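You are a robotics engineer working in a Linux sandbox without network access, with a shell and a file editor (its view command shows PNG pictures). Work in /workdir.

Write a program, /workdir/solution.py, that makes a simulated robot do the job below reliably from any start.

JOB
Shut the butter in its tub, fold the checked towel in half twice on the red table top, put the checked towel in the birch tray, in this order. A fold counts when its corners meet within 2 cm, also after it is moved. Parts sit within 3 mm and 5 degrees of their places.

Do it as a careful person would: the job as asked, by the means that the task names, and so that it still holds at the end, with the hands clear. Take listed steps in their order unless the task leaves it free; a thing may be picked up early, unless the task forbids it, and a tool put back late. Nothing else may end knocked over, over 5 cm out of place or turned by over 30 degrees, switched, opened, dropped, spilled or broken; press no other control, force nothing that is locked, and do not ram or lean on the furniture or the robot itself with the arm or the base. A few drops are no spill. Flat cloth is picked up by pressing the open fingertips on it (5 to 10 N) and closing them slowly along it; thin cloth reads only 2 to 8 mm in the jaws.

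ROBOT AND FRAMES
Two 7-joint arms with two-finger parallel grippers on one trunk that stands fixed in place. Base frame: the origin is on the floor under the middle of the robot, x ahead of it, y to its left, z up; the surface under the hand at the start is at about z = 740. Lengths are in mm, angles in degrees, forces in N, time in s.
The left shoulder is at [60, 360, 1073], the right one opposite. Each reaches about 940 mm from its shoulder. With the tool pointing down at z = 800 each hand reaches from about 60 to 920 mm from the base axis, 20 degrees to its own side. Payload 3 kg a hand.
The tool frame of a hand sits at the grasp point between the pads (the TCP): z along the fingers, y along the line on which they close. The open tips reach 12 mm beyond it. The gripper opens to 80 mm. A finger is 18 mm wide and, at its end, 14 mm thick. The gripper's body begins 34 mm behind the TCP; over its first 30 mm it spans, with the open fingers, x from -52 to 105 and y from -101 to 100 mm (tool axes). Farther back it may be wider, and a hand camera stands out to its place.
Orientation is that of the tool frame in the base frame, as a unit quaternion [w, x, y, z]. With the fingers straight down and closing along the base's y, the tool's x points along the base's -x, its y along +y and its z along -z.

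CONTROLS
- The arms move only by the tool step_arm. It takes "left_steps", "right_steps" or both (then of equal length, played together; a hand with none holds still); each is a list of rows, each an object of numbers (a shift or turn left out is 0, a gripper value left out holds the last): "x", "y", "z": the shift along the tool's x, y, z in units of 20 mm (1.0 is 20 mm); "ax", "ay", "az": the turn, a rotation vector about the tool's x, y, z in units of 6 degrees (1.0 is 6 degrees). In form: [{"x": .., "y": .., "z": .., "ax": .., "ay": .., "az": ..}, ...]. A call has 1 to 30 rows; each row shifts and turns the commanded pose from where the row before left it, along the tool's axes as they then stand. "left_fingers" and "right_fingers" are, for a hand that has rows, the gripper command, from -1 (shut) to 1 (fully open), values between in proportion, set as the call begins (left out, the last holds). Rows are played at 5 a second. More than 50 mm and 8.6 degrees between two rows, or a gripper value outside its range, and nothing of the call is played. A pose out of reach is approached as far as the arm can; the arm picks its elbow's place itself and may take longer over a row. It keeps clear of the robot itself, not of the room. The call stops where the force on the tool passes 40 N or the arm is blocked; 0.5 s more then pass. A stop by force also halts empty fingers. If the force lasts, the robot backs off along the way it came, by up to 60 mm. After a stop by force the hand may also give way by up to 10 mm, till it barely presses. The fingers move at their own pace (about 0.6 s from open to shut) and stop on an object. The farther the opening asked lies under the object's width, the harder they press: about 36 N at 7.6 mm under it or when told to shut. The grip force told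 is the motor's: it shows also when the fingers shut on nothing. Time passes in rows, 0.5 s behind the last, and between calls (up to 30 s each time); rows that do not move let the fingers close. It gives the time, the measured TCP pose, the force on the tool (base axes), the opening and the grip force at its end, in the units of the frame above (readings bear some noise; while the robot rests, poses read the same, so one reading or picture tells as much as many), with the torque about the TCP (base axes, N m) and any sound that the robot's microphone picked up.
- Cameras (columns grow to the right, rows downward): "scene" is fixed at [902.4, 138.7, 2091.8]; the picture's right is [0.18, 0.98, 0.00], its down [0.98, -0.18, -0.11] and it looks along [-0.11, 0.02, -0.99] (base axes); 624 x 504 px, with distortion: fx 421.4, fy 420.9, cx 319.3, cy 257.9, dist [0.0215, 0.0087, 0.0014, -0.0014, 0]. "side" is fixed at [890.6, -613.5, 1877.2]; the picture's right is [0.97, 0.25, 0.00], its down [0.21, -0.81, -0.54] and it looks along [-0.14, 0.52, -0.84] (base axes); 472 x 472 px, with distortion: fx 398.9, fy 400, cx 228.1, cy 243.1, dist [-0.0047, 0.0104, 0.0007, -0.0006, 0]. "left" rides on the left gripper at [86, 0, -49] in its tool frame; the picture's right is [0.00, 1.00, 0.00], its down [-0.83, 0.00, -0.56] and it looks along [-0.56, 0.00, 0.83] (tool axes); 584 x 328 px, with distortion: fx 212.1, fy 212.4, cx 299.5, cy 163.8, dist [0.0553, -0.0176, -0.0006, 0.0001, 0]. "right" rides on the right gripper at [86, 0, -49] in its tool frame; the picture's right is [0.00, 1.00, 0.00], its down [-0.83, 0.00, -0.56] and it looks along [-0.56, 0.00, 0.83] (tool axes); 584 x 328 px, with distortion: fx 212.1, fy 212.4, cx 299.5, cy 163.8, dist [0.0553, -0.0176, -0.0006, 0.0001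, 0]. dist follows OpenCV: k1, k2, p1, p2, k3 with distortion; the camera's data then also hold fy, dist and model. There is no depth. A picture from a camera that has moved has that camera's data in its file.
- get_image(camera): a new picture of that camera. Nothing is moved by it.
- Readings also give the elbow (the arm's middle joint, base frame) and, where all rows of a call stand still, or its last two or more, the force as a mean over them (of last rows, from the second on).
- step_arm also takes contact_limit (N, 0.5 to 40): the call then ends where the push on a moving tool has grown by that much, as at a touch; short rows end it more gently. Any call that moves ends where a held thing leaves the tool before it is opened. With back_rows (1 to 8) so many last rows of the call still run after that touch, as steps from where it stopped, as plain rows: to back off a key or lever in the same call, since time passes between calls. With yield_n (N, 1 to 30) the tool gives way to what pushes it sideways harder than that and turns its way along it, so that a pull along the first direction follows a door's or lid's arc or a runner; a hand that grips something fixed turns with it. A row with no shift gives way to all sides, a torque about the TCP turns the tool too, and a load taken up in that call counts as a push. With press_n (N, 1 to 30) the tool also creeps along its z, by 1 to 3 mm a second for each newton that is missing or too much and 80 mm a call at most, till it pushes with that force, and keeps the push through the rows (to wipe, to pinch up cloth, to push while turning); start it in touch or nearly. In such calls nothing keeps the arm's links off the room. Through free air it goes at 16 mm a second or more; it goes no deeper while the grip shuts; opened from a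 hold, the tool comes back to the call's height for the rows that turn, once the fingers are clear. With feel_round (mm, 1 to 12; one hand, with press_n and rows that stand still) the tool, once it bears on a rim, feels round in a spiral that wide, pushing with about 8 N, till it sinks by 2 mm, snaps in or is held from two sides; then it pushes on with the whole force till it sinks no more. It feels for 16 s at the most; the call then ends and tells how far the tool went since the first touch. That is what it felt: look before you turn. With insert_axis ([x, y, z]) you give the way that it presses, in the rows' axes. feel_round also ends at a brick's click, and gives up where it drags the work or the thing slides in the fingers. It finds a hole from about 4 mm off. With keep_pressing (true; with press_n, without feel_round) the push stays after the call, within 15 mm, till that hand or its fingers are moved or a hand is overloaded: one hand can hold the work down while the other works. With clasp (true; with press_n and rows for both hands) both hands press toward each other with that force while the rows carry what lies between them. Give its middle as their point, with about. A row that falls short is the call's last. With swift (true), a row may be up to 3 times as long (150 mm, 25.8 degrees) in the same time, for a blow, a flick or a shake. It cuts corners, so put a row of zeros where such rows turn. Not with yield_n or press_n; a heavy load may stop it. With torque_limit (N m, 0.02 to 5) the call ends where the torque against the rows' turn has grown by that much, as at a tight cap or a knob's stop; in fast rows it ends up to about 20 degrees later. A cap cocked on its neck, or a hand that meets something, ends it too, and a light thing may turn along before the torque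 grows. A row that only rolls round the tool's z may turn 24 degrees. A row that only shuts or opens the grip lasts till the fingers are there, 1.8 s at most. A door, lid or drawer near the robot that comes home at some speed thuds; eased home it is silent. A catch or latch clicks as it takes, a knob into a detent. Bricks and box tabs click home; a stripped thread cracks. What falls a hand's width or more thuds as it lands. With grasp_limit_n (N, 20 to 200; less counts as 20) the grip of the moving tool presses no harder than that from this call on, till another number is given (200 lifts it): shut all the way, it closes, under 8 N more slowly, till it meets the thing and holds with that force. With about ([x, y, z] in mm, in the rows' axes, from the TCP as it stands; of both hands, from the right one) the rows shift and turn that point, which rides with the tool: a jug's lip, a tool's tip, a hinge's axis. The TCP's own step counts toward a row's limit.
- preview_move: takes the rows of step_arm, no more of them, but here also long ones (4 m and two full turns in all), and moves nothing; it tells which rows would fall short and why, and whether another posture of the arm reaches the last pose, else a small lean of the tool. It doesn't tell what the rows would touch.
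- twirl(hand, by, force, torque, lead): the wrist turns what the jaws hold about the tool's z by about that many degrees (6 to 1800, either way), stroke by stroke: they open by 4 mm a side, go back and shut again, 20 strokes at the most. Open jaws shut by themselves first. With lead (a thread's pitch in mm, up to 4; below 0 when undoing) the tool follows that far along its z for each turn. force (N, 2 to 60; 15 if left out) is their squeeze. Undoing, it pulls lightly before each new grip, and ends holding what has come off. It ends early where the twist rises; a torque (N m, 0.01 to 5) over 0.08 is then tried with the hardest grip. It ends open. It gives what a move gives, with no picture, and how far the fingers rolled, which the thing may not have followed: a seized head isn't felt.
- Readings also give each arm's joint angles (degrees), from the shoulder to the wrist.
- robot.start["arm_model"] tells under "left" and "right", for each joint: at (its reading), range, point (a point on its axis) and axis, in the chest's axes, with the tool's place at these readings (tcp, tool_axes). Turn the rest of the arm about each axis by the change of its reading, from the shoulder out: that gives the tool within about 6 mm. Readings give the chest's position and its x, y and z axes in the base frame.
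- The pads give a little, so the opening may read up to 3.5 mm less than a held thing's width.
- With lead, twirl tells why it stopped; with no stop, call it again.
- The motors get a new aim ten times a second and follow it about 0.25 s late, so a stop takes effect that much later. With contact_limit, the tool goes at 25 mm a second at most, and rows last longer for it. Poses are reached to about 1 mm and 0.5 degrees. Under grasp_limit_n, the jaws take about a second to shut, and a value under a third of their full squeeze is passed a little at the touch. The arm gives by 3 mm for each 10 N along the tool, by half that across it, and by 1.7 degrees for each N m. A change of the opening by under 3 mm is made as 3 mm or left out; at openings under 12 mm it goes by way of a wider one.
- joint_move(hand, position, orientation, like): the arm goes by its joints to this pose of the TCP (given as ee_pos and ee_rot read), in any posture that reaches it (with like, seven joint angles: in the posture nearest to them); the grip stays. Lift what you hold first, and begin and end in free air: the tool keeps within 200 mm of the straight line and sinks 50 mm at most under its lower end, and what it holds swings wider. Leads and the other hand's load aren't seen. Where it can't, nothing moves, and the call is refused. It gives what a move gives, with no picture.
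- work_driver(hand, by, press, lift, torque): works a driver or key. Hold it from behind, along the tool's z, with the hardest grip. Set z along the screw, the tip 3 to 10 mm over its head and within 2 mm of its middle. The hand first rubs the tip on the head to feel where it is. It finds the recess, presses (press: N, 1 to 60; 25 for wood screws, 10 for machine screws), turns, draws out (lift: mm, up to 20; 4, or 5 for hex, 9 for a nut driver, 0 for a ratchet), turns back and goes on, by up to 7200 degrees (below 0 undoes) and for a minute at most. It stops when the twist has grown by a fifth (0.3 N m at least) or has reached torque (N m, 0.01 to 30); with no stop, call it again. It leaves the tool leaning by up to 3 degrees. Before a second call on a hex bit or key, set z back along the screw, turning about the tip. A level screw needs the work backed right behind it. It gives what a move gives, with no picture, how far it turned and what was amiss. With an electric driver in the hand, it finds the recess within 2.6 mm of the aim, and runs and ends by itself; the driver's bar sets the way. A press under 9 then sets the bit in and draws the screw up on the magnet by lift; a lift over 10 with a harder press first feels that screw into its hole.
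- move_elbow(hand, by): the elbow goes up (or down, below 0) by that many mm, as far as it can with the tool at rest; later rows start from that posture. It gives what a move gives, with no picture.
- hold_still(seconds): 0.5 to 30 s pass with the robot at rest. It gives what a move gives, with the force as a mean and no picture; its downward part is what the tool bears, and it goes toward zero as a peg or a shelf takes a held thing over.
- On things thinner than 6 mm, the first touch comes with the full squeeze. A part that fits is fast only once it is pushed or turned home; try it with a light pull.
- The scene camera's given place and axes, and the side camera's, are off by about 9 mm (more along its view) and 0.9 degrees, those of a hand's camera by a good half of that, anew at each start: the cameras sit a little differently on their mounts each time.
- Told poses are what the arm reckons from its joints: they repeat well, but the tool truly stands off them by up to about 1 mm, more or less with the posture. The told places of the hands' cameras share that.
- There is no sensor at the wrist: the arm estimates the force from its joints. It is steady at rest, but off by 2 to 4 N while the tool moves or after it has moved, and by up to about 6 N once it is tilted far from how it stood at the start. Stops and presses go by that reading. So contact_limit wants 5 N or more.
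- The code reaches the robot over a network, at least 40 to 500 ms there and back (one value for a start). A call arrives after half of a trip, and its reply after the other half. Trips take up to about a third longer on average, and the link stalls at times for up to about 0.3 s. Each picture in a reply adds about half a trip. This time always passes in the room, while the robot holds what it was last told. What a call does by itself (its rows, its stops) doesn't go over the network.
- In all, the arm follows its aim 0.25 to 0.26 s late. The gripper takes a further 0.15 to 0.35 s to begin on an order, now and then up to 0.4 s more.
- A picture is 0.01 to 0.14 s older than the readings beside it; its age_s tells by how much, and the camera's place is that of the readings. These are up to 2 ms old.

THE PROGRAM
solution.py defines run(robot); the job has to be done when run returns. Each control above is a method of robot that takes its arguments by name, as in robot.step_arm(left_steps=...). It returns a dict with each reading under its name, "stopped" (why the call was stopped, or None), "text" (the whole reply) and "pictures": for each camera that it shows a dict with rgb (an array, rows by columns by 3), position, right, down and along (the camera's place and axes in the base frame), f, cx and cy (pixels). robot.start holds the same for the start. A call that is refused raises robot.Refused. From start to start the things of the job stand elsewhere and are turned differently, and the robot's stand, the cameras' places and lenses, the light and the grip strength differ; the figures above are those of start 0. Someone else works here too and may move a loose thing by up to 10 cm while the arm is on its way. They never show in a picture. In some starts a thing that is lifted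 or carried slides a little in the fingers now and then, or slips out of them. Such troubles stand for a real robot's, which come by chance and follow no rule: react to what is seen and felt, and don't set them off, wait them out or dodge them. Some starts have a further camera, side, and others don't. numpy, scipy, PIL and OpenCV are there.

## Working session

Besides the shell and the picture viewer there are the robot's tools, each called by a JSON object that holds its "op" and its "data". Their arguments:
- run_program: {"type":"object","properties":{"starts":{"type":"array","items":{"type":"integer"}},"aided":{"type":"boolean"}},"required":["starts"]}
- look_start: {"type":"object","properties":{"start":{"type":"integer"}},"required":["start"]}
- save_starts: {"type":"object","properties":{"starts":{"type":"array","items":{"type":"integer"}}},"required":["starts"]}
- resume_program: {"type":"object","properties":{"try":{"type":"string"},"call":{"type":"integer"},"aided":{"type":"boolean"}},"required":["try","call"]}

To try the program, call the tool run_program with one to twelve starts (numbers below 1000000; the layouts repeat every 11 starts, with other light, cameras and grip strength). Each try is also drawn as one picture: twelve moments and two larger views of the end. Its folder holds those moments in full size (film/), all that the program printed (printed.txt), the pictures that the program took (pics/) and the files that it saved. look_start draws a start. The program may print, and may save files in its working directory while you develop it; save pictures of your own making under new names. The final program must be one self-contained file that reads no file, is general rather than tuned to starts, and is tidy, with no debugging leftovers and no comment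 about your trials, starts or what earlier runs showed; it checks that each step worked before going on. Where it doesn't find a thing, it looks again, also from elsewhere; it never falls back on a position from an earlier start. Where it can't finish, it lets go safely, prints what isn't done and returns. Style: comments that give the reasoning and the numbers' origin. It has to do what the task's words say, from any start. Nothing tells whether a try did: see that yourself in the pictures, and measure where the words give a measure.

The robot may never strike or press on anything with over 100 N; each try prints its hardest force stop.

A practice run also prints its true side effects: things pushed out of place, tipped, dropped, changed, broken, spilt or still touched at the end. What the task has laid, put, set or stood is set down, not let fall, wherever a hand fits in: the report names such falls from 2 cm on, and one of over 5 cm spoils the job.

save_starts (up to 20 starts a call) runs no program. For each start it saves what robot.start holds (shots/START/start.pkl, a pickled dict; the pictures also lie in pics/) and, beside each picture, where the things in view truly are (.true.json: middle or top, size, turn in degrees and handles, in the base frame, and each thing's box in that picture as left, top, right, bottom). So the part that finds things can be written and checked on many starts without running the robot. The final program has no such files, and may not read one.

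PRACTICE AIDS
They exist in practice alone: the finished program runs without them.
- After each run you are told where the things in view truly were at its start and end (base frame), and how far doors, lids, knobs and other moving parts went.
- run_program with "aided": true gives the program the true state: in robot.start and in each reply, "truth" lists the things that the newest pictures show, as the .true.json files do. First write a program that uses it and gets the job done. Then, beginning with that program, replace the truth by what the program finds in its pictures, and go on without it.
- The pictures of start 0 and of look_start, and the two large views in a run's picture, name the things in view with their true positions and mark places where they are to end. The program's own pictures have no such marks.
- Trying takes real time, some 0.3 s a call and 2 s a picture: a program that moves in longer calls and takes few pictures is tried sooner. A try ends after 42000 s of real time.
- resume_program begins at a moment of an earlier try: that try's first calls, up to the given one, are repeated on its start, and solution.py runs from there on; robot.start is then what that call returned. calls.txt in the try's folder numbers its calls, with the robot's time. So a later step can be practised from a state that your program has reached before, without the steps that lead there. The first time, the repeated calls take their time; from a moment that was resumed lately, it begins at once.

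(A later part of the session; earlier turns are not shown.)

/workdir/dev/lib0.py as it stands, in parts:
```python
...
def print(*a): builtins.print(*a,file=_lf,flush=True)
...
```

{"op": "run_program", "data": {"starts": [12,21,22,24,25,27,28,30,34,35,36,37], "aided": true}}

```text
start 12: the program ran to its end; ended at 43 s after 34 calls; force stops 0; side effects: none; picture: runs/016_start12/film.png
truly, at the start (base frame, mm): butter tub middle [860.0, 335.0, 770.0], turned -53.0 degrees; fluted butter pat middle [580.0, 341.0, 766.0], turned -80.0 degrees; butter tub lid middle [719.0, 302.0, 759.0], turned -82.0 degrees; checked towel middle [780.0, -5.0, 742.0], its own corners [[631.0, -233.0, 741.0], [929.0, -232.0, 741.0], [933.0, 224.0, 741.0], [625.0, 224.0, 741.0]], 98% lying open; red table top top [820.0, -55.0, 740.0], turned -90.0 degrees; birch tray top [810.0, -401.0, 745.0], turned -84.0 degrees; round butter board middle [580.0, 341.0, 744.0], turned -80.0 degrees; birch tray middle [810.0, -401.0, 754.0], turned -84.0 degrees
truly, at the end (base frame, mm): butter tub middle [859.0, 335.0, 770.0], turned -54.0 degrees; fluted butter pat middle [862.0, 334.0, 770.0], turned -81.0 degrees; butter tub lid middle [735.0, 350.0, 759.0], turned -80.0 degrees; checked towel middle [780.0, -5.0, 742.0], its own corners [[631.0, -233.0, 741.0], [929.0, -232.0, 741.0], [933.0, 224.0, 741.0], [625.0, 224.0, 741.0]], 98% lying open; red table top top [820.0, -55.0, 740.0], turned -90.0 degrees; birch tray top [810.0, -401.0, 745.0], turned -84.0 degrees; round butter board middle [580.0, 341.0, 744.0], turned -80.0 degrees; birch tray middle [810.0, -401.0, 754.0], turned -84.0 degrees

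start 21: the program ran to its end; ended at 52 s after 46 calls; force stops 0; side effects: none; picture: runs/016_start21/film.png
truly, at the start (base frame, mm): butter tub middle [851.0, 370.0, 770.0], turned -109.0 degrees; fluted butter pat middle [590.0, 354.0, 766.0], turned -101.0 degrees; butter tub lid middle [724.0, 372.0, 759.0], turned -87.0 degrees; checked towel middle [780.0, -5.0, 742.0], its own corners [[631.0, -233.0, 741.0], [929.0, -232.0, 741.0], [933.0, 224.0, 741.0], [625.0, 224.0, 741.0]], 98% lying open; red table top top [820.0, -55.0, 740.0], turned -90.0 degrees; birch tray top [769.0, -416.0, 745.0], turned -88.0 degrees; round butter board middle [590.0, 354.0, 744.0], turned -101.0 degrees; birch tray middle [769.0, -416.0, 754.0], turned -88.0 degrees
truly, at the end (base frame, mm): butter tub middle [853.0, 373.0, 770.0], turned -109.0 degrees; fluted butter pat middle [854.0, 373.0, 770.0], turned -101.0 degrees; butter tub lid middle [853.0, 373.0, 811.0], turned -83.0 degrees; checked towel middle [780.0, -5.0, 742.0], its own corners [[631.0, -233.0, 741.0], [929.0, -232.0, 741.0], [933.0, 224.0, 741.0], [625.0, 224.0, 741.0]], 98% lying open; red table top top [820.0, -55.0, 740.0], turned -90.0 degrees; birch tray top [769.0, -416.0, 745.0], turned -88.0 degrees; round butter board middle [590.0, 354.0, 744.0], turned -101.0 degrees; birch tray middle [769.0, -416.0, 754.0], turned -88.0 degrees

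start 22: the program ran to its end; ended at 55 s after 50 calls; force stops 0; side effects: none; picture: runs/016_start22/film.png
truly, at the start (base frame, mm): butter tub middle [840.0, 356.0, 770.0], turned -112.0 degrees; fluted butter pat middle [579.0, 287.0, 766.0], turned -77.0 degrees; butter tub lid middle [704.0, 378.0, 759.0], turned -96.0 degrees; checked towel middle [780.0, -5.0, 742.0], its own corners [[631.0, -233.0, 741.0], [929.0, -232.0, 741.0], [933.0, 224.0, 741.0], [625.0, 224.0, 741.0]], 98% lying open; red table top top [820.0, -55.0, 740.0], turned -90.0 degrees; birch tray top [799.0, -399.0, 745.0], turned -93.0 degrees; birch tray middle [799.0, -399.0, 754.0], turned -93.0 degrees
truly, at the end (base frame, mm): butter tub middle [933.0, 330.0, 770.0], turned -113.0 degrees; fluted butter pat middle [869.0, 358.0, 758.0], turned -75.0 degrees; butter tub lid middle [811.0, 349.0, 775.0], turned -86.0 degrees; checked towel middle [780.0, -5.0, 742.0], its own corners [[631.0, -233.0, 741.0], [929.0, -232.0, 741.0], [933.0, 224.0, 741.0], [625.0, 224.0, 741.0]], 98% lying open; red table top top [820.0, -55.0, 740.0], turned -90.0 degrees; birch tray top [799.0, -399.0, 745.0], turned -93.0 degrees; round butter board middle [579.0, 287.0, 744.0], turned -77.0 degrees; birch tray middle [799.0, -399.0, 754.0], turned -93.0 degrees

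start 24: the program ran to its end; ended at 72 s after 48 calls; force stops 0; side effects: none; picture: runs/016_start24/film.png
truly, at the start (base frame, mm): butter tub middle [848.0, 311.0, 770.0], turned -70.0 degrees; fluted butter pat middle [583.0, 322.0, 766.0], turned -89.0 degrees; butter tub lid middle [713.0, 372.0, 759.0], turned -81.0 degrees; checked towel middle [780.0, -5.0, 742.0], its own corners [[631.0, -233.0, 741.0], [929.0, -232.0, 741.0], [933.0, 224.0, 741.0], [625.0, 224.0, 741.0]], 98% lying open; red table top top [820.0, -55.0, 740.0], turned -90.0 degrees; birch tray top [711.0, -382.0, 745.0], turned -92.0 degrees; round butter board middle [583.0, 322.0, 744.0], turned -89.0 degrees; birch tray middle [711.0, -382.0, 754.0], turned -92.0 degrees
truly, at the end (base frame, mm): butter tub middle [850.0, 310.0, 770.0], turned -70.0 degrees; fluted butter pat middle [850.0, 310.0, 770.0], turned -89.0 degrees; butter tub lid middle [850.0, 310.0, 812.0], turned -80.0 degrees; checked towel middle [780.0, -5.0, 742.0], its own corners [[631.0, -233.0, 741.0], [929.0, -232.0, 741.0], [933.0, 224.0, 741.0], [625.0, 224.0, 741.0]], 98% lying open; red table top top [820.0, -55.0, 740.0], turned -90.0 degrees; birch tray top [711.0, -382.0, 745.0], turned -92.0 degrees; birch tray middle [711.0, -382.0, 754.0], turned -92.0 degrees; round butter board middle [583.0, 322.0, 744.0], turned -89.0 degrees

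start 25: the program ran to its end; ended at 53 s after 34 calls; force stops 0; side effects: none; picture: runs/016_start25/film.png
truly, at the start (base frame, mm): butter tub middle [850.0, 339.0, 770.0], turned -54.0 degrees; fluted butter pat middle [592.0, 304.0, 766.0], turned -72.0 degrees; butter tub lid middle [711.0, 342.0, 759.0], turned -90.0 degrees; checked towel middle [780.0, -5.0, 742.0], its own corners [[631.0, -233.0, 741.0], [929.0, -232.0, 741.0], [933.0, 224.0, 741.0], [625.0, 224.0, 741.0]], 98% lying open; red table top top [820.0, -55.0, 740.0], turned -90.0 degrees; birch tray top [765.0, -398.0, 745.0], turned -99.0 degrees; birch tray middle [765.0, -398.0, 754.0], turned -99.0 degrees
truly, at the end (base frame, mm): butter tub middle [851.0, 339.0, 770.0], turned -56.0 degrees; fluted butter pat middle [851.0, 339.0, 770.0], turned -72.0 degrees; butter tub lid middle [851.0, 339.0, 812.0], turned -90.0 degrees; checked towel middle [780.0, -5.0, 742.0], its own corners [[631.0, -233.0, 741.0], [929.0, -232.0, 741.0], [933.0, 224.0, 741.0], [625.0, 224.0, 741.0]], 98% lying open; red table top top [820.0, -55.0, 740.0], turned -90.0 degrees; birch tray top [765.0, -398.0, 745.0], turned -99.0 degrees; round butter board middle [592.0, 304.0, 744.0], turned -72.0 degrees; birch tray middle [765.0, -398.0, 754.0], turned -99.0 degrees

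start 27: the program ran to its end; ended at 80 s after 54 calls; force stops 0; side effects: none; picture: runs/016_start27/film.png
truly, at the start (base frame, mm): butter tub middle [843.0, 362.0, 770.0], turned -118.0 degrees; fluted butter pat middle [591.0, 373.0, 766.0], turned -88.0 degrees; butter tub lid middle [710.0, 330.0, 759.0], turned -90.0 degrees; checked towel middle [780.0, -5.0, 742.0], its own corners [[631.0, -233.0, 741.0], [929.0, -232.0, 741.0], [933.0, 224.0, 741.0], [625.0, 224.0, 741.0]], 98% lying open; red table top top [820.0, -55.0, 740.0], turned -90.0 degrees; birch tray top [699.0, -407.0, 745.0], turned -93.0 degrees
truly, at the end (base frame, mm): butter tub middle [843.0, 362.0, 770.0], turned -118.0 degrees; fluted butter pat middle [844.0, 362.0, 770.0], turned -81.0 degrees; butter tub lid middle [844.0, 362.0, 812.0], turned -90.0 degrees; checked towel middle [780.0, -5.0, 742.0], its own corners [[631.0, -233.0, 741.0], [929.0, -232.0, 741.0], [933.0, 224.0, 741.0], [625.0, 224.0, 741.0]], 98% lying open; red table top top [820.0, -55.0, 740.0], turned -90.0 degrees; birch tray top [699.0, -407.0, 745.0], turned -93.0 degrees; birch tray middle [699.0, -407.0, 754.0], turned -93.0 degrees; round butter board middle [591.0, 373.0, 744.0], turned -88.0 degrees

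start 28: the program ran to its end; ended at 57 s after 52 calls; force stops 0; side effects: none; picture: runs/016_start28/film.png
truly, at the start (base frame, mm): butter tub middle [865.0, 340.0, 770.0], turned -80.0 degrees; fluted butter pat middle [592.0, 327.0, 766.0], turned -82.0 degrees; butter tub lid middle [707.0, 294.0, 759.0], turned -96.0 degrees; checked towel middle [780.0, -5.0, 742.0], its own corners [[631.0, -233.0, 741.0], [929.0, -232.0, 741.0], [933.0, 224.0, 741.0], [625.0, 224.0, 741.0]], 98% lying open; red table top top [820.0, -55.0, 740.0], turned -90.0 degrees; birch tray top [736.0, -360.0, 745.0], turned -92.0 degrees; round butter board middle [592.0, 327.0, 744.0], turned -82.0 degrees; birch tray middle [736.0, -360.0, 754.0], turned -92.0 degrees
truly, at the end (base frame, mm): butter tub middle [864.0, 340.0, 770.0], turned -81.0 degrees; fluted butter pat middle [865.0, 340.0, 770.0], turned -82.0 degrees; butter tub lid middle [864.0, 340.0, 812.0], turned -96.0 degrees; checked towel middle [780.0, -5.0, 742.0], its own corners [[631.0, -233.0, 741.0], [929.0, -232.0, 741.0], [933.0, 224.0, 741.0], [625.0, 224.0, 741.0]], 98% lying open; red table top top [820.0, -55.0, 740.0], turned -90.0 degrees; birch tray top [736.0, -360.0, 745.0], turned -92.0 degrees; birch tray middle [736.0, -360.0, 754.0], turned -92.0 degrees; round butter board middle [592.0, 327.0, 744.0], turned -82.0 degrees

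start 30: the program ran to its end; ended at 41 s after 36 calls; force stops 0; side effects: none; picture: runs/016_start30/film.png
truly, at the start (base frame, mm): butter tub middle [862.0, 368.0, 770.0], turned -68.0 degrees; fluted butter pat middle [590.0, 306.0, 766.0], turned -119.0 degrees; butter tub lid middle [729.0, 362.0, 759.0], turned -79.0 degrees; checked towel middle [780.0, -5.0, 742.0], its own corners [[631.0, -233.0, 741.0], [929.0, -232.0, 741.0], [933.0, 224.0, 741.0], [625.0, 224.0, 741.0]], 98% lying open; red table top top [820.0, -55.0, 740.0], turned -90.0 degrees; birch tray top [692.0, -371.0, 745.0], turned -87.0 degrees; round butter board middle [590.0, 306.0, 744.0], turned -119.0 degrees; birch tray middle [692.0, -371.0, 754.0], turned -87.0 degrees
truly, at the end (base frame, mm): butter tub middle [861.0, 367.0, 770.0], turned -67.0 degrees; fluted butter pat middle [864.0, 367.0, 770.0], turned -119.0 degrees; butter tub lid middle [861.0, 367.0, 812.0], turned -78.0 degrees; checked towel middle [780.0, -5.0, 742.0], its own corners [[631.0, -233.0, 741.0], [929.0, -232.0, 741.0], [933.0, 224.0, 741.0], [625.0, 224.0, 741.0]], 98% lying open; red table top top [820.0, -55.0, 740.0], turned -90.0 degrees; birch tray top [692.0, -371.0, 745.0], turned -87.0 degrees; birch tray middle [692.0, -371.0, 754.0], turned -87.0 degrees; round butter board middle [590.0, 306.0, 744.0], turned -119.0 degrees

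start 34: the program ran to its end; ended at 89 s after 70 calls; force stops 1, the hardest at 40 N; side effects: none; picture: runs/016_start34/film.png
truly, at the start (base frame, mm): butter tub middle [860.0, 335.0, 770.0], turned -53.0 degrees; fluted butter pat middle [580.0, 341.0, 766.0], turned -80.0 degrees; butter tub lid middle [719.0, 302.0, 759.0], turned -82.0 degrees; checked towel middle [780.0, -5.0, 742.0], its own corners [[631.0, -233.0, 741.0], [929.0, -232.0, 741.0], [933.0, 224.0, 741.0], [625.0, 224.0, 741.0]], 98% lying open; red table top top [820.0, -55.0, 740.0], turned -90.0 degrees; birch tray top [810.0, -401.0, 745.0], turned -84.0 degrees; round butter board middle [580.0, 341.0, 744.0], turned -80.0 degrees; birch tray middle [810.0, -401.0, 754.0], turned -84.0 degrees
truly, at the end (base frame, mm): butter tub middle [859.0, 335.0, 770.0], turned -54.0 degrees; fluted butter pat middle [861.0, 335.0, 770.0], turned -81.0 degrees; butter tub lid middle [860.0, 335.0, 812.0], turned -81.0 degrees; checked towel middle [780.0, -5.0, 742.0], its own corners [[631.0, -233.0, 741.0], [929.0, -232.0, 741.0], [933.0, 224.0, 741.0], [625.0, 224.0, 741.0]], 98% lying open; red table top top [820.0, -55.0, 740.0], turned -90.0 degrees; birch tray top [810.0, -401.0, 745.0], turned -84.0 degrees; round butter board middle [580.0, 341.0, 744.0], turned -80.0 degrees; birch tray middle [810.0, -401.0, 754.0], turned -84.0 degrees

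start 35: the program ran to its end; ended at 46 s after 34 calls; force stops 0; side effects: fresh butter broken; picture: runs/016_start35/film.png
truly, at the start (base frame, mm): butter tub middle [848.0, 311.0, 770.0], turned -70.0 degrees; fluted butter pat middle [583.0, 322.0, 766.0], turned -89.0 degrees; butter tub lid middle [713.0, 372.0, 759.0], turned -81.0 degrees; checked towel middle [780.0, -5.0, 742.0], its own corners [[631.0, -233.0, 741.0], [929.0, -232.0, 741.0], [933.0, 224.0, 741.0], [625.0, 224.0, 741.0]], 98% lying open; red table top top [820.0, -55.0, 740.0], turned -90.0 degrees; birch tray top [711.0, -382.0, 745.0], turned -92.0 degrees; round butter board middle [583.0, 322.0, 744.0], turned -89.0 degrees
truly, at the end (base frame, mm): butter tub middle [849.0, 311.0, 770.0], turned -70.0 degrees; fluted butter pat middle [583.0, 322.0, 766.0], turned -89.0 degrees; butter tub lid middle [850.0, 311.0, 812.0], turned -81.0 degrees; checked towel middle [780.0, -5.0, 742.0], its own corners [[631.0, -233.0, 741.0], [929.0, -232.0, 741.0], [933.0, 224.0, 741.0], [625.0, 224.0, 741.0]], 98% lying open; red table top top [820.0, -55.0, 740.0], turned -90.0 degrees; birch tray top [711.0, -382.0, 745.0], turned -92.0 degrees; birch tray middle [711.0, -382.0, 754.0], turned -92.0 degrees; round butter board middle [583.0, 322.0, 744.0], turned -89.0 degrees

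start 36: the program ran to its end; ended at 54 s after 34 calls; force stops 1, the hardest at 40 N; side effects: none; picture: runs/016_start36/film.png
truly, at the start (base frame, mm): butter tub middle [850.0, 339.0, 770.0], turned -54.0 degrees; fluted butter pat middle [592.0, 304.0, 766.0], turned -72.0 degrees; butter tub lid middle [711.0, 342.0, 759.0], turned -90.0 degrees; checked towel middle [780.0, -5.0, 742.0], its own corners [[631.0, -233.0, 741.0], [929.0, -232.0, 741.0], [933.0, 224.0, 741.0], [625.0, 224.0, 741.0]], 98% lying open; red table top top [820.0, -55.0, 740.0], turned -90.0 degrees; birch tray top [765.0, -398.0, 745.0], turned -99.0 degrees; round butter board middle [592.0, 304.0, 744.0], turned -72.0 degrees; birch tray middle [765.0, -398.0, 754.0], turned -99.0 degrees
truly, at the end (base frame, mm): butter tub middle [850.0, 338.0, 770.0], turned -55.0 degrees; fluted butter pat middle [850.0, 338.0, 770.0], turned -72.0 degrees; butter tub lid middle [851.0, 338.0, 812.0], turned -90.0 degrees; checked towel middle [780.0, -5.0, 742.0], its own corners [[631.0, -233.0, 741.0], [929.0, -232.0, 741.0], [933.0, 224.0, 741.0], [625.0, 224.0, 741.0]], 98% lying open; red table top top [820.0, -55.0, 740.0], turned -90.0 degrees; birch tray top [765.0, -398.0, 745.0], turned -99.0 degrees; round butter board middle [592.0, 304.0, 744.0], turned -72.0 degrees; birch tray middle [765.0, -398.0, 754.0], turned -99.0 degrees

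start 37: the program ran to its end; ended at 45 s after 34 calls; force stops 0; side effects: none; picture: runs/016_start37/film.png
truly, at the start (base frame, mm): butter tub middle [853.0, 336.0, 770.0], turned -69.0 degrees; fluted butter pat middle [583.0, 374.0, 766.0], turned -94.0 degrees; butter tub lid middle [711.0, 365.0, 759.0], turned -83.0 degrees; checked towel middle [780.0, -5.0, 742.0], its own corners [[631.0, -233.0, 741.0], [929.0, -232.0, 741.0], [933.0, 224.0, 741.0], [625.0, 224.0, 741.0]], 98% lying open; red table top top [820.0, -55.0, 740.0], turned -90.0 degrees; birch tray top [728.0, -390.0, 745.0], turned -76.0 degrees; round butter board middle [583.0, 374.0, 744.0], turned -94.0 degrees; birch tray middle [728.0, -390.0, 754.0], turned -76.0 degrees
truly, at the end (base frame, mm): butter tub middle [853.0, 336.0, 770.0], turned -69.0 degrees; fluted butter pat middle [582.0, 374.0, 766.0], turned -94.0 degrees; butter tub lid middle [854.0, 336.0, 812.0], turned -83.0 degrees; checked towel middle [780.0, -5.0, 742.0], its own corners [[631.0, -233.0, 741.0], [929.0, -232.0, 741.0], [933.0, 224.0, 741.0], [625.0, 224.0, 741.0]], 98% lying open; red table top top [820.0, -55.0, 740.0], turned -90.0 degrees; birch tray top [728.0, -390.0, 745.0], turned -76.0 degrees; birch tray middle [728.0, -390.0, 754.0], turned -76.0 degrees; round butter board middle [583.0, 374.0, 744.0], turned -94.0 degrees
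```

```bash
cd /workdir; for s in 12 21 22 24 25 27 28 30 34 35 36 37; do f=runs/016_start$s/log.txt; echo "== $s $(grep -E 'VARIANT|lean' $f | tr '\n' ' ')"; grep -E "grip left" $f | awk '{printf "%s>%s:%s ", $5,$7,$9}'; echo; grep -E "^ST (lifted|over|down|end)|left the tool" $f | sed "s/\.0//g; s/'//g" | cut -c1-110; done
```

```text
== 12 VARIANT {'dz': 14, 'F': 4} lean 2.8862582441961293 
47>46.9:0.0 43>43.2:0.9 46>46.2:0.0 42>41.5:6.0 45.0>43.9:0.0 0>0.0:32.7 0>0.0:32.4 50>50.5:0.1 
t=11.9 dt=4.7 grip left 42 -> 41.5 g 6 at [579, 341.5, 781.9] F [0.7, 3.5, 3] stopped in row 1 (left hand): th
ST lifted [(pat, [581, 341, 834], 0), (lid, [719, 302, 759], 0), (tub, [860, 335, 770], 0)]
ST over [(pat, [861, 334, 835], 0), (lid, [719, 302, 759], 0), (tub, [860, 335, 770], 0)]
ST down [(pat, [861, 335, 770], 0), (lid, [719, 302, 759], 0), (tub, [859, 335, 770], 0)]
ST lifted [(pat, [861, 335, 770], 0), (lid, [735, 350, 759], 0), (tub, [859, 335, 770], 0)]
ST over [(pat, [861, 335, 770], 0), (lid, [735, 350, 759], 0), (tub, [859, 335, 770], 0)]
ST down [(pat, [861, 335, 770], 0), (lid, [735, 350, 759], 0), (tub, [859, 335, 770], 0)]
ST end [(pat, [862, 334, 770], 0), (lid, [735, 350, 759], 0), (tub, [859, 335, 770], 0)]
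== 21 VARIANT {'dz': 14, 'F': 4} lean 0.2953357221296768 
47>46.9:0.1 43>43.4:0.8 46>46.5:0.1 42>42.7:2.9 45>45.8:0.1 41>42.3:3.2 44>42.3:3.4 40>42.0:4.4 45.5>43.4:0.0 0>26.6:20.1 0>26.6:19.8 0>26.6:19.8 50>49.7:0.0 
ST lifted [(pat, [590, 355, 835], 0), (lid, [724, 372, 759], 0), (tub, [851, 370, 770], 0)]
ST over [(pat, [852, 371, 834], 0), (lid, [724, 372, 759], 0), (tub, [851, 370, 770], 0)]
ST down [(pat, [852, 371, 770], 0), (lid, [724, 372, 759], 0), (tub, [851, 371, 770], 0)]
STOP stopped in row 3 (left hand): the held thing left the tool; the commanded pose is now the measured one
ST lifted [(pat, [851, 372, 770], 0), (lid, [725, 373, 759], 0), (tub, [851, 372, 770], 0)]
ST lifted [(pat, [851, 372, 770], 0), (lid, [725, 374, 836], 0), (tub, [851, 372, 770], 0)]
ST over [(pat, [851, 372, 770], 0), (lid, [852, 373, 834], 0), (tub, [851, 372, 770], 0)]
ST down [(pat, [853, 373, 770], 0), (lid, [852, 373, 811], 0), (tub, [852, 373, 770], 0)]
ST end [(pat, [854, 373, 770], 0), (lid, [853, 373, 811], 0), (tub, [853, 373, 770], 0)]
== 22 VARIANT {'dz': 14, 'F': 4} lean 0 
47>46.5:0.1 43>43.1:2.3 46>46.2:0.0 42>42.0:5.1 45.5>45.9:0.1 0>26.3:37.9 0>26.3:38.1 0>26.3:38.0 0>26.3:38.0 50>50.4:0.0 
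t=10.2 dt=4 grip left 43 -> 43.1 g 2.3 at [578.5, 287.4, 781.4] F [0.4, -0.2, 0] stopped in row 1 (left hand):
t=12.8 dt=4.5 grip left 42 -> 42 g 5.1 at [578.5, 287.4, 781.4] F [0.4, -0.4, 0] stopped in row 1 (left hand):
ST lifted [(pat, [579, 287, 834], 0), (lid, [704, 378, 759], 0), (tub, [840, 356, 770], 0)]
ST over [(pat, [840, 356, 836], 0), (lid, [704, 378, 759], 0), (tub, [925, 333, 770], 0)]
ST down [(pat, [866, 348, 811], 1), (lid, [704, 378, 759], 0), (tub, [932, 330, 770], 0)]
STOP stopped in row 3 (left hand): the held thing left the tool; the commanded pose is now the measured one
ST lifted [(pat, [868, 357, 758], 0), (lid, [703, 383, 759], 0), (tub, [932, 330, 770], 0)]
STOP stopped in row 3 (left hand): the held thing left the tool; the commanded pose is now the measured one
ST lifted [(pat, [868, 357, 758], 0), (lid, [707, 382, 759], 0), (tub, [932, 330, 770], 0)]
ST lifted [(pat, [868, 357, 758], 0), (lid, [708, 382, 832], 1), (tub, [932, 330, 770], 0)]
ST over [(pat, [868, 357, 758], 0), (lid, [866, 345, 832], 1), (tub, [932, 330, 770], 0)]
ST down [(pat, [868, 357, 758], 0), (lid, [866, 345, 830], 1), (tub, [932, 330, 770], 0)]
ST end [(pat, [869, 358, 758], 0), (lid, [811, 349, 775], 28), (tub, [933, 330, 770], 0)]
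== 24 VARIANT {'dz': 14, 'F': 7} lean 0 
47>46.9:0.0 43>43.8:1.2 46>46.5:0.1 42>43.0:3.3 45>45.8:0.0 41>42.7:3.7 44>42.7:4.1 40>42.3:5.6 43>42.3:5.3 39>41.6:8.1 45.1>44.4:0.0 0>26.6:22.2 0>26.6:21.6 0>26.6:22.4 50>49.7:0.0 
ST lifted [(pat, [582, 321, 835], 0), (lid, [713, 372, 759], 0), (tub, [848, 311, 770], 0)]
ST over [(pat, [848, 311, 834], 0), (lid, [713, 372, 759], 0), (tub, [848, 311, 770], 0)]
ST down [(pat, [849, 311, 770], 0), (lid, [713, 372, 759], 0), (tub, [849, 311, 770], 0)]
STOP stopped in row 3 (left hand): the held thing left the tool; the commanded pose is now the measured one
ST lifted [(pat, [848, 311, 770], 0), (lid, [710, 370, 759], 0), (tub, [848, 311, 770], 0)]
ST lifted [(pat, [848, 311, 770], 0), (lid, [711, 369, 833], 0), (tub, [848, 311, 770], 0)]
ST over [(pat, [848, 311, 770], 0), (lid, [849, 310, 833], 0), (tub, [848, 311, 770], 0)]
ST down [(pat, [850, 311, 770], 0), (lid, [849, 311, 812], 0), (tub, [850, 310, 770], 0)]
ST end [(pat, [850, 310, 770], 0), (lid, [850, 310, 812], 0), (tub, [850, 310, 770], 0)]
== 25 VARIANT {'dz': 14, 'F': 4} lean 0.07751795410156445 
47>47.0:0.1 43>43.4:1.5 46>46.6:0.1 42>42.2:4.6 45.7>42.0:0.0 0>26.4:34.2 0>26.4:34.1 50>50.4:0.1 
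ST lifted [(pat, [592, 304, 836], 0), (lid, [711, 342, 759], 0), (tub, [850, 339, 770], 0)]
ST over [(pat, [850, 341, 834], 0), (lid, [711, 342, 759], 0), (tub, [850, 339, 770], 0)]
ST down [(pat, [851, 339, 771], 0), (lid, [711, 342, 759], 0), (tub, [850, 339, 770], 0)]
ST lifted [(pat, [851, 339, 770], 0), (lid, [710, 342, 836], 0), (tub, [850, 339, 770], 0)]
ST over [(pat, [851, 339, 770], 0), (lid, [851, 339, 834], 0), (tub, [850, 339, 770], 0)]
ST down [(pat, [851, 339, 770], 0), (lid, [851, 339, 812], 0), (tub, [850, 339, 770], 0)]
ST end [(pat, [851, 339, 770], 0), (lid, [851, 339, 812], 0), (tub, [851, 339, 770], 0)]
== 27 VARIANT {'dz': 14, 'F': 4} lean 0 
47>47.1:0.1 43>43.1:0.0 46>46.2:0.1 42>41.2:3.4 45>45.3:0.0 41>40.6:13.5 47>47.4:0.0 43>43.4:0.0 46>46.5:0.1 42>42.5:0.0 45>45.3:0.0 41>39.7:3.3 44>43.7:0.1 40>40.6:1.5 43>43.4:0.0 39>39.7:3.0 42>42.8:0.2 38>39.4:5.5 42.9>42.8:0.1 0>26.7:22.0 0>26.7:21.9 50>49.6:0.0 
STOP stopped in row 1 (left hand): the held thing left the tool; the commanded pose is now the measured one
ST lifted [(pat, [593, 374, 766], 0), (lid, [710, 330, 759], 0), (tub, [843, 362, 770], 0)]
ST lifted [(pat, [596, 363, 835], 0), (lid, [710, 330, 759], 0), (tub, [843, 362, 770], 0)]
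ST over [(pat, [844, 362, 834], 0), (lid, [710, 330, 759], 0), (tub, [843, 362, 770], 0)]
ST down [(pat, [843, 362, 770], 0), (lid, [710, 330, 759], 0), (tub, [843, 362, 770], 0)]
ST lifted [(pat, [844, 362, 770], 0), (lid, [711, 330, 834], 0), (tub, [843, 362, 770], 0)]
ST over [(pat, [844, 362, 770], 0), (lid, [843, 363, 835], 1), (tub, [843, 362, 770], 0)]
ST down [(pat, [844, 362, 770], 0), (lid, [844, 362, 812], 0), (tub, [843, 362, 770], 0)]
ST end [(pat, [844, 362, 770], 0), (lid, [844, 362, 812], 0), (tub, [843, 362, 770], 0)]
== 28 VARIANT {'dz': 14, 'F': 7} lean 4.2356691326828075 
47>47.1:0.1 43>43.3:1.2 46>46.4:0.1 42>41.0:18.1 47>47.1:0.2 43>43.3:0.3 46>46.4:0.0 42>42.2:4.7 45>45.2:0.0 41>41.4:1.4 44>44.5:0.0 40>41.0:3.9 43>41.0:3.6 39>40.7:5.6 42>40.7:5.0 38>40.7:6.0 44.2>42.6:0.0 0>26.6:21.9 0>26.6:22.3 50>49.8:0.0 
STOP stopped in row 1 (left hand): the held thing left the tool; the commanded pose is now the measured one
ST lifted [(pat, [592, 327, 767], 0), (lid, [707, 294, 759], 0), (tub, [865, 340, 770], 0)]
t=22.4 dt=3.5 grip left 41 -> 41.4 g 1.4 at [591.9, 326, 781.8] F [-0.3, 0.2, 1.9] stopped in row 1 (left hand
ST lifted [(pat, [593, 326, 834], 1), (lid, [707, 294, 759], 0), (tub, [865, 340, 770], 0)]
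ST over [(pat, [865, 340, 835], 1), (lid, [707, 294, 759], 0), (tub, [865, 340, 770], 0)]
ST down [(pat, [865, 340, 770], 0), (lid, [707, 294, 759], 0), (tub, [865, 340, 770], 0)]
ST lifted [(pat, [864, 340, 770], 0), (lid, [707, 293, 835], 0), (tub, [863, 340, 770], 0)]
ST over [(pat, [864, 340, 770], 0), (lid, [863, 340, 833], 0), (tub, [863, 340, 770], 0)]
ST down [(pat, [864, 340, 770], 0), (lid, [864, 340, 812], 0), (tub, [864, 340, 770], 0)]
ST end [(pat, [865, 340, 770], 0), (lid, [864, 340, 812], 0), (tub, [864, 340, 770], 0)]
== 30 VARIANT {'dz': 14, 'F': 4} lean 3.3444164602468303 
47>46.9:0.0 43>43.5:0.7 46>46.6:0.0 42>42.8:2.9 45>45.9:0.1 41>42.5:4.0 46.0>44.2:0.1 0>26.5:20.9 0>26.5:21.0 50>49.6:0.0 
ST lifted [(pat, [591, 306, 835], 0), (lid, [729, 362, 759], 0), (tub, [862, 368, 770], 0)]
ST over [(pat, [863, 366, 833], 0), (lid, [729, 362, 759], 0), (tub, [862, 368, 770], 0)]
ST down [(pat, [864, 368, 771], 0), (lid, [729, 362, 759], 0), (tub, [861, 368, 770], 0)]
ST lifted [(pat, [863, 367, 770], 0), (lid, [729, 361, 834], 0), (tub, [860, 367, 770], 0)]
ST over [(pat, [863, 367, 770], 0), (lid, [860, 367, 833], 0), (tub, [860, 367, 770], 0)]
ST down [(pat, [863, 367, 770], 0), (lid, [860, 367, 812], 0), (tub, [860, 367, 770], 0)]
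ST end [(pat, [864, 367, 770], 0), (lid, [861, 367, 812], 0), (tub, [861, 367, 770], 0)]
== 34 VARIANT {'dz': 14, 'F': 4} lean 2.8862582441961293 
47>46.9:0.0 43>43.2:0.9 46>46.2:0.0 42>40.6:22.7 47>46.9:0.0 43>42.9:0.1 46>45.9:0.1 42>41.9:0.3 45>44.9:0.1 41>41.6:1.3 44>44.6:0.1 40>49.8:0.1 43>42.9:0.1 39>40.3:3.9 42>40.3:4.0 38>39.6:6.1 43.1>41.9:0.1 0>26.4:28.1 0>26.4:27.9 0>26.4:27.6 0>26.4:28.0 50>49.5:0.0 
STOP stopped in row 1 (left hand): the held thing left the tool; the commanded pose is now the measured one
ST lifted [(pat, [580, 341, 766], 0), (lid, [719, 302, 759], 0), (tub, [860, 335, 770], 0)]
t=30.8 dt=3.5 grip left 40 -> 49.8 g 0.1 at [578.9, 341.3, 782.2] F [-0.9, -1.2, 0.9] stopped in row 1 (left h
ST lifted [(pat, [580, 341, 834], 0), (lid, [719, 302, 759], 0), (tub, [860, 335, 770], 0)]
ST over [(pat, [861, 335, 834], 0), (lid, [719, 302, 759], 0), (tub, [860, 335, 770], 0)]
ST down [(pat, [861, 335, 770], 0), (lid, [719, 302, 759], 0), (tub, [860, 335, 770], 0)]
STOP stopped in row 3 (left hand): the held thing left the tool; the commanded pose is now the measured one
ST lifted [(pat, [860, 335, 770], 0), (lid, [718, 308, 759], 0), (tub, [859, 335, 770], 0)]
ST lifted [(pat, [860, 335, 770], 0), (lid, [719, 308, 815], 4), (tub, [859, 335, 770], 0)]
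STOP stopped in row 1 (left hand): the held thing left the tool; the commanded pose is now the measured one
ST over [(pat, [860, 335, 770], 0), (lid, [720, 306, 759], 0), (tub, [859, 335, 770], 0)]
ST lifted [(pat, [860, 335, 770], 0), (lid, [720, 306, 834], 0), (tub, [859, 335, 770], 0)]
ST over [(pat, [860, 335, 770], 0), (lid, [859, 335, 834], 1), (tub, [859, 335, 770], 0)]
ST down [(pat, [860, 335, 770], 0), (lid, [859, 335, 812], 0), (tub, [859, 335, 770], 0)]
ST end [(pat, [861, 335, 770], 0), (lid, [860, 335, 812], 0), (tub, [859, 335, 770], 0)]
== 35 VARIANT {'dz': 14, 'F': 7} lean 0 
47>46.1:0.0 43>43.6:1.8 46>46.4:0.1 42>37.1:19.6 40.6>40.7:0.0 0>26.3:40.0 0>26.3:40.0 50>50.4:0.2 
t=13.2 dt=3.6 grip left 42 -> 37.1 g 19.6 at [582.5, 321.6, 781.7] F [-0.1, 0.9, 1.7] stopped in row 1 (left h
ST lifted [(pat, [583, 322, 766], 0), (lid, [713, 372, 759], 0), (tub, [848, 311, 770], 0)]
ST over [(pat, [583, 322, 766], 0), (lid, [713, 372, 759], 0), (tub, [848, 311, 770], 0)]
ST down [(pat, [583, 322, 766], 0), (lid, [713, 372, 759], 0), (tub, [849, 311, 770], 0)]
ST lifted [(pat, [583, 322, 766], 0), (lid, [714, 372, 835], 0), (tub, [849, 311, 770], 0)]
ST over [(pat, [583, 322, 766], 0), (lid, [849, 311, 833], 0), (tub, [849, 311, 770], 0)]
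ST down [(pat, [583, 322, 766], 0), (lid, [849, 311, 812], 0), (tub, [849, 311, 770], 0)]
ST end [(pat, [583, 322, 766], 0), (lid, [850, 311, 812], 0), (tub, [849, 311, 770], 0)]
== 36 VARIANT {'dz': 14, 'F': 4} lean 0.07751795410156445 
47>46.9:0.0 43>43.5:1.9 46>46.6:0.0 42>42.2:9.0 45.7>42.6:0.1 0>26.6:28.1 0>26.6:27.4 50>49.4:0.0 
ST lifted [(pat, [591, 304, 835], 0), (lid, [711, 342, 759], 0), (tub, [850, 339, 770], 0)]
ST over [(pat, [850, 338, 834], 0), (lid, [711, 342, 759], 0), (tub, [850, 339, 770], 0)]
ST down [(pat, [851, 339, 771], 0), (lid, [711, 342, 759], 0), (tub, [850, 339, 770], 0)]
ST lifted [(pat, [850, 338, 770], 0), (lid, [711, 342, 835], 0), (tub, [850, 339, 770], 0)]
ST over [(pat, [850, 338, 770], 0), (lid, [850, 338, 834], 0), (tub, [850, 339, 770], 0)]
ST down [(pat, [850, 338, 770], 0), (lid, [851, 338, 812], 0), (tub, [850, 338, 770], 0)]
ST end [(pat, [850, 338, 770], 0), (lid, [851, 338, 812], 0), (tub, [850, 338, 770], 0)]
== 37 VARIANT {'dz': 14, 'F': 4} lean 0.9341929666269758 
47>47.0:0.0 43>42.9:0.0 46>46.1:0.0 42>39.1:14.5 42.6>42.0:0.2 0>26.7:21.2 0>26.7:21.1 50>49.3:0.2 
t=14.2 dt=3.4 grip left 42 -> 39.1 g 14.5 at [582.5, 374.2, 781.4] F [0.2, 1.5, 0.1] stopped in row 1 (left ha
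ST lifted [(pat, [582, 374, 766], 0), (lid, [711, 365, 759], 0), (tub, [853, 336, 770], 0)]
ST over [(pat, [582, 374, 766], 0), (lid, [711, 365, 759], 0), (tub, [853, 336, 770], 0)]
ST down [(pat, [582, 374, 766], 0), (lid, [711, 365, 759], 0), (tub, [853, 336, 770], 0)]
ST lifted [(pat, [582, 374, 766], 0), (lid, [710, 364, 835], 0), (tub, [853, 336, 770], 0)]
ST over [(pat, [582, 374, 766], 0), (lid, [852, 337, 834], 0), (tub, [853, 336, 770], 0)]
ST down [(pat, [582, 374, 766], 0), (lid, [853, 335, 812], 0), (tub, [853, 336, 770], 0)]
ST end [(pat, [582, 374, 766], 0), (lid, [854, 336, 812], 0), (tub, [853, 336, 770], 0)]
```

```bash
cd /workdir; for s in 35 34; do echo == $s; grep -E "grip left|ST gripped|ST lifted|^t=.* left at" runs/016_start$s/log.txt | sed -n '4,18p' | sed "s/dt=[0-9.]* //" | cut -c1-330; done; echo == 12;  sed -n '/ST out/,$p' runs/016_start12/log.txt | head -8 | cut -c1-200; python - <<'EOF'
import pickle,glob
for r in ('016_start12','016_start22'):
  for f in sorted(glob.glob(f'runs/{r}/snap*.pkl')):
    d=pickle.load(open(f,'rb')); print(f[-22:],d['reading']['time_s'],d['reading']['left_ee_pos'],[(t['name'][-3:],t['centre']) for t in d['truth'] if t['name'] in('butter tub','butter tub lid')])
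EOF
```

```text
== 35
t=6.6 left at [582.5 321.7 781.8] err [-0.5 -0.3 -0.2] 0.0 F [0.0, 1.3, 1.4] w 64.1 g 0.0 
t=8.9 grip left 47 -> 46.1 g 0.0 at [582.6, 321.6, 781.8] F [0.0, 1.3, 1.7] None
t=10.3 grip left 43 -> 43.6 g 1.8 at [582.6, 321.6, 781.8] F [-0.2, 1.1, 1.7] None
t=11.7 grip left 46 -> 46.4 g 0.1 at [582.5, 321.6, 781.8] F [0.2, 1.2, 1.6] None
t=13.2 grip left 42 -> 37.1 g 19.6 at [582.5, 321.6, 781.7] F [-0.1, 0.9, 1.7] stopped in row 1 (left hand): the held thing left the tool; the commanded pose is now the measured one
ST gripped [('pat', [583.0, 322.0, 766.0], 0), ('lid', [713.0, 372.0, 759.0], 0), ('tub', [848.0, 311.0, 770.0], 0)]
t=14.5 left at [582.7 321.7 850. ] err [-0.3 -0.3  0. ] 0.0 F [0.1, -0.2, -1.9] w 42.1 g 0.0 
ST lifted [('pat', [583.0, 322.0, 766.0], 0), ('lid', [713.0, 372.0, 759.0], 0), ('tub', [848.0, 311.0, 770.0], 0)]
t=17.1 left at [848.  311.7 849.1] err [ 0.   0.7 -0.9] 0.1 F [0.5, -0.7, 0.4] w 42.1 g 0.0 
t=21.1 left at [848.7 311.3 786.8] err [ 0.7  0.3 10.8] 0.0 F [-0.7, -0.4, 1.3] w 41.8 g 0.1 
t=23.0 grip left 40.6 -> 40.7 g 0.0 at [848.6, 311.2, 786.7] F [-0.5, -0.5, 0.5] None
t=24.5 left at [847.8 310.5 840.7] err [-0.2 -0.5 -1.3] 0.1 F [-1.6, 0.4, -1.1] w 40.7 g 0.0 
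t=25.9 left at [857.  311.2 913.4] err [-1.   0.2  1.4] 0.1 F [-0.8, 1.4, 0.7] w 59.8 g 0.0 
t=28.2 left at [713.7 372.4 870.6] err [ 0.7  0.4 -0.4] 0.3 F [0.5, 0.0, -0.1] w 55.8 g 0.0 
t=29.5 left at [713.5 371.7 793.9] err [ 0.5 -0.3  0.9] 0.1 F [-0.3, 1.0, 1.0] w 55.8 g 0.1 
== 34
t=8.2 left at [579.  340.6 781.9] err [-0.4 -0.4 -0.1] 0.7 F [-1.5, -1.3, 1.3] w 64.0 g 0.1 
t=9.5 grip left 47 -> 46.9 g 0.0 at [578.9, 340.6, 782.0] F [-1.5, -1.2, 1.1] None
t=10.8 grip left 43 -> 43.2 g 0.9 at [578.9, 340.7, 782.0] F [-1.4, -1.2, 1.2] None
t=12.3 grip left 46 -> 46.2 g 0.0 at [578.9, 340.6, 782.0] F [-1.5, -1.3, 1.1] None
t=13.7 grip left 42 -> 40.6 g 22.7 at [579.0, 340.7, 782.0] F [-1.4, -1.3, 0.8] None
ST gripped [('pat', [580.0, 341.0, 766.0], 0), ('lid', [719.0, 302.0, 759.0], 0), ('tub', [860.0, 335.0, 770.0], 0)]
t=14.2 left at [578.9 340.7 781.9] err [ -0.5  -0.3 -68.1] 0.7 F [-1.4, -1.3, 1.1] w 42.2 g 0.5 
ST lifted [('pat', [580.0, 341.0, 766.0], 0), ('lid', [719.0, 302.0, 759.0], 0), ('tub', [860.0, 335.0, 770.0], 0)]
t=16.1 left at [579.3 341.3 862.1] err [-0.1  0.3  0.1] 0.1 F [-1.6, -0.2, 0.1] w 64.4 g 0.1 
t=17.6 left at [580.2 340.5 801.8] err [ 0.8 -0.5 -0.2] 0.1 F [-0.9, -0.4, 0.0] w 64.4 g 0.1 
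t=19.1 left at [579.  341.  782.3] err [-0.4  0.   0.3] 0.1 F [-0.7, -0.7, 0.8] w 64.4 g 0.1 
t=20.6 grip left 47 -> 46.9 g 0.0 at [578.9, 341.2, 782.2] F [-0.9, -1.0, 0.9] None
t=22.0 grip left 43 -> 42.9 g 0.1 at [578.9, 341.2, 782.2] F [-0.9, -1.0, 1.0] None
t=23.5 grip left 46 -> 45.9 g 0.1 at [578.9, 341.2, 782.2] F [-0.9, -1.0, 1.0] None
t=24.9 grip left 42 -> 41.9 g 0.3 at [578.9, 341.3, 782.2] F [-0.9, -1.1, 1.0] None
== 12
ST out [('pat', [861.0, 335.0, 770.0], 0), ('lid', [719.0, 302.0, 759.0], 0), ('tub', [859.0, 335.0, 770.0], 0)]
t=24.2 dt=2.3 left at [869.  335.4 912.3] err [-0.4  0.4  0.3] 0.0 F [-0.6, 1.6, 0.4] w 60.0 g 0.0 
t=26.2 dt=3.4 left at [717.9 302.6 871. ] err [-0.5  0.6  0. ] 0.1 F [0.4, 3.5, -0.9] w 55.9 g 0.1 
t=27.4 dt=2.6 left at [719.1 301.5 794.1] err [ 0.7 -0.5  1.1] 0.5 F [-0.1, 1.3, -0.1] w 55.9 g 0.0 
STOP stopped in row 1 (left hand): the force on the tool changed by as much as was asked; the commanded pose now lies on the row's line, as far along as the tool got
t=28.6 dt=2.6 left at [718.7 301.8 789.9] err [ 0.3 -0.2 30.9] 0.4 F [-2.2, 1.9, 1.4] w 55.9 g 0.0 
t=29.6 dt=1.9 left at [718.7 301.9 791. ] err [ 0.   0.1 -0.4] 0.2 F [-2.6, 1.5, 1.2] w 55.9 g 0.1 
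t=31.9 dt=3.8 grip left 0 -> 0.0 g 32.7 at [718.7, 301.8, 791.0] F [-2.6, 1.4, 1.3] None
t12/snap000_left_o.pkl 1.4 [640.3, 300.0, 1000.1] [('tub', [860.0, 335.0, 770.0]), ('lid', [719.0, 302.0, 759.0])]
t12/snap001_left_b.pkl 3.3 [579.9, 341.1, 862.0] [('tub', [860.0, 335.0, 770.0]), ('lid', [719.0, 302.0, 759.0])]
12/snap002_left_hb.pkl 13.1 [579.3, 341.0, 849.9] [('tub', [860.0, 335.0, 770.0]), ('lid', [719.0, 302.0, 759.0])]
t12/snap003_left_t.pkl 15.9 [859.5, 334.1, 850.5] [('tub', [860.0, 335.0, 770.0]), ('lid', [719.0, 302.0, 759.0])]
12/snap004_left_bt.pkl 24.2 [869.0, 335.4, 912.3] [('tub', [859.0, 335.0, 770.0]), ('lid', [719.0, 302.0, 759.0])]
t12/snap005_left_l.pkl 26.2 [717.9, 302.6, 871.0] [('tub', [859.0, 335.0, 770.0]), ('lid', [719.0, 302.0, 759.0])]
12/snap006_left_hl.pkl 33.1 [718.4, 302.1, 844.9] [('tub', [859.0, 335.0, 770.0]), ('lid', [735.0, 350.0, 759.0])]
12/snap007_left_tl.pkl 35.0 [857.6, 335.3, 842.8] [('tub', [859.0, 335.0, 770.0]), ('lid', [735.0, 350.0, 759.0])]
t12/snap008_left_e.pkl 43.1 [857.7, 335.6, 926.8] [('tub', [859.0, 335.0, 770.0]), ('lid', [735.0, 350.0, 759.0])]
t22/snap000_left_o.pkl 3.2 [639.7, 300.0, 1000.1] [('tub', [840.0, 356.0, 770.0]), ('lid', [704.0, 378.0, 759.0])]
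t22/snap001_left_b.pkl 4.8 [578.8, 287.8, 861.5] [('tub', [840.0, 356.0, 770.0]), ('lid', [704.0, 378.0, 759.0])]
22/snap002_left_hb.pkl 14.0 [578.8, 287.1, 849.4] [('tub', [840.0, 356.0, 770.0]), ('lid', [704.0, 378.0, 759.0])]
t22/snap003_left_t.pkl 16.4 [840.2, 355.8, 851.6] [('tub', [925.0, 333.0, 770.0]), ('lid', [704.0, 378.0, 759.0])]
22/snap004_left_bt.pkl 22.3 [866.8, 348.0, 828.5] [('tub', [932.0, 330.0, 770.0]), ('lid', [704.0, 378.0, 759.0])]
t22/snap005_left_l.pkl 24.6 [703.5, 377.7, 870.8] [('tub', [932.0, 330.0, 770.0]), ('lid', [704.0, 378.0, 759.0])]
22/snap006_left_hl.pkl 31.7 [703.9, 378.4, 844.3] [('tub', [932.0, 330.0, 770.0]), ('lid', [703.0, 383.0, 759.0])]
t22/snap007_left_l.pkl 33.3 [703.2, 382.8, 871.3] [('tub', [932.0, 330.0, 770.0]), ('lid', [703.0, 383.0, 759.0])]
22/snap008_left_hl.pkl 39.9 [702.6, 382.4, 844.7] [('tub', [932.0, 330.0, 770.0]), ('lid', [707.0, 382.0, 759.0])]
t22/snap009_left_l.pkl 41.0 [707.1, 382.3, 871.2] [('tub', [932.0, 330.0, 770.0]), ('lid', [707.0, 382.0, 759.0])]
22/snap010_left_hl.pkl 47.6 [707.2, 382.0, 844.3] [('tub', [932.0, 330.0, 770.0]), ('lid', [708.0, 382.0, 832.0])]
22/snap011_left_tl.pkl 49.8 [866.3, 344.6, 844.2] [('tub', [932.0, 330.0, 770.0]), ('lid', [866.0, 345.0, 832.0])]
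t22/snap012_left_e.pkl 55.2 [867.5, 345.1, 830.5] [('tub', [933.0, 330.0, 770.0]), ('lid', [811.0, 349.0, 775.0])]
```

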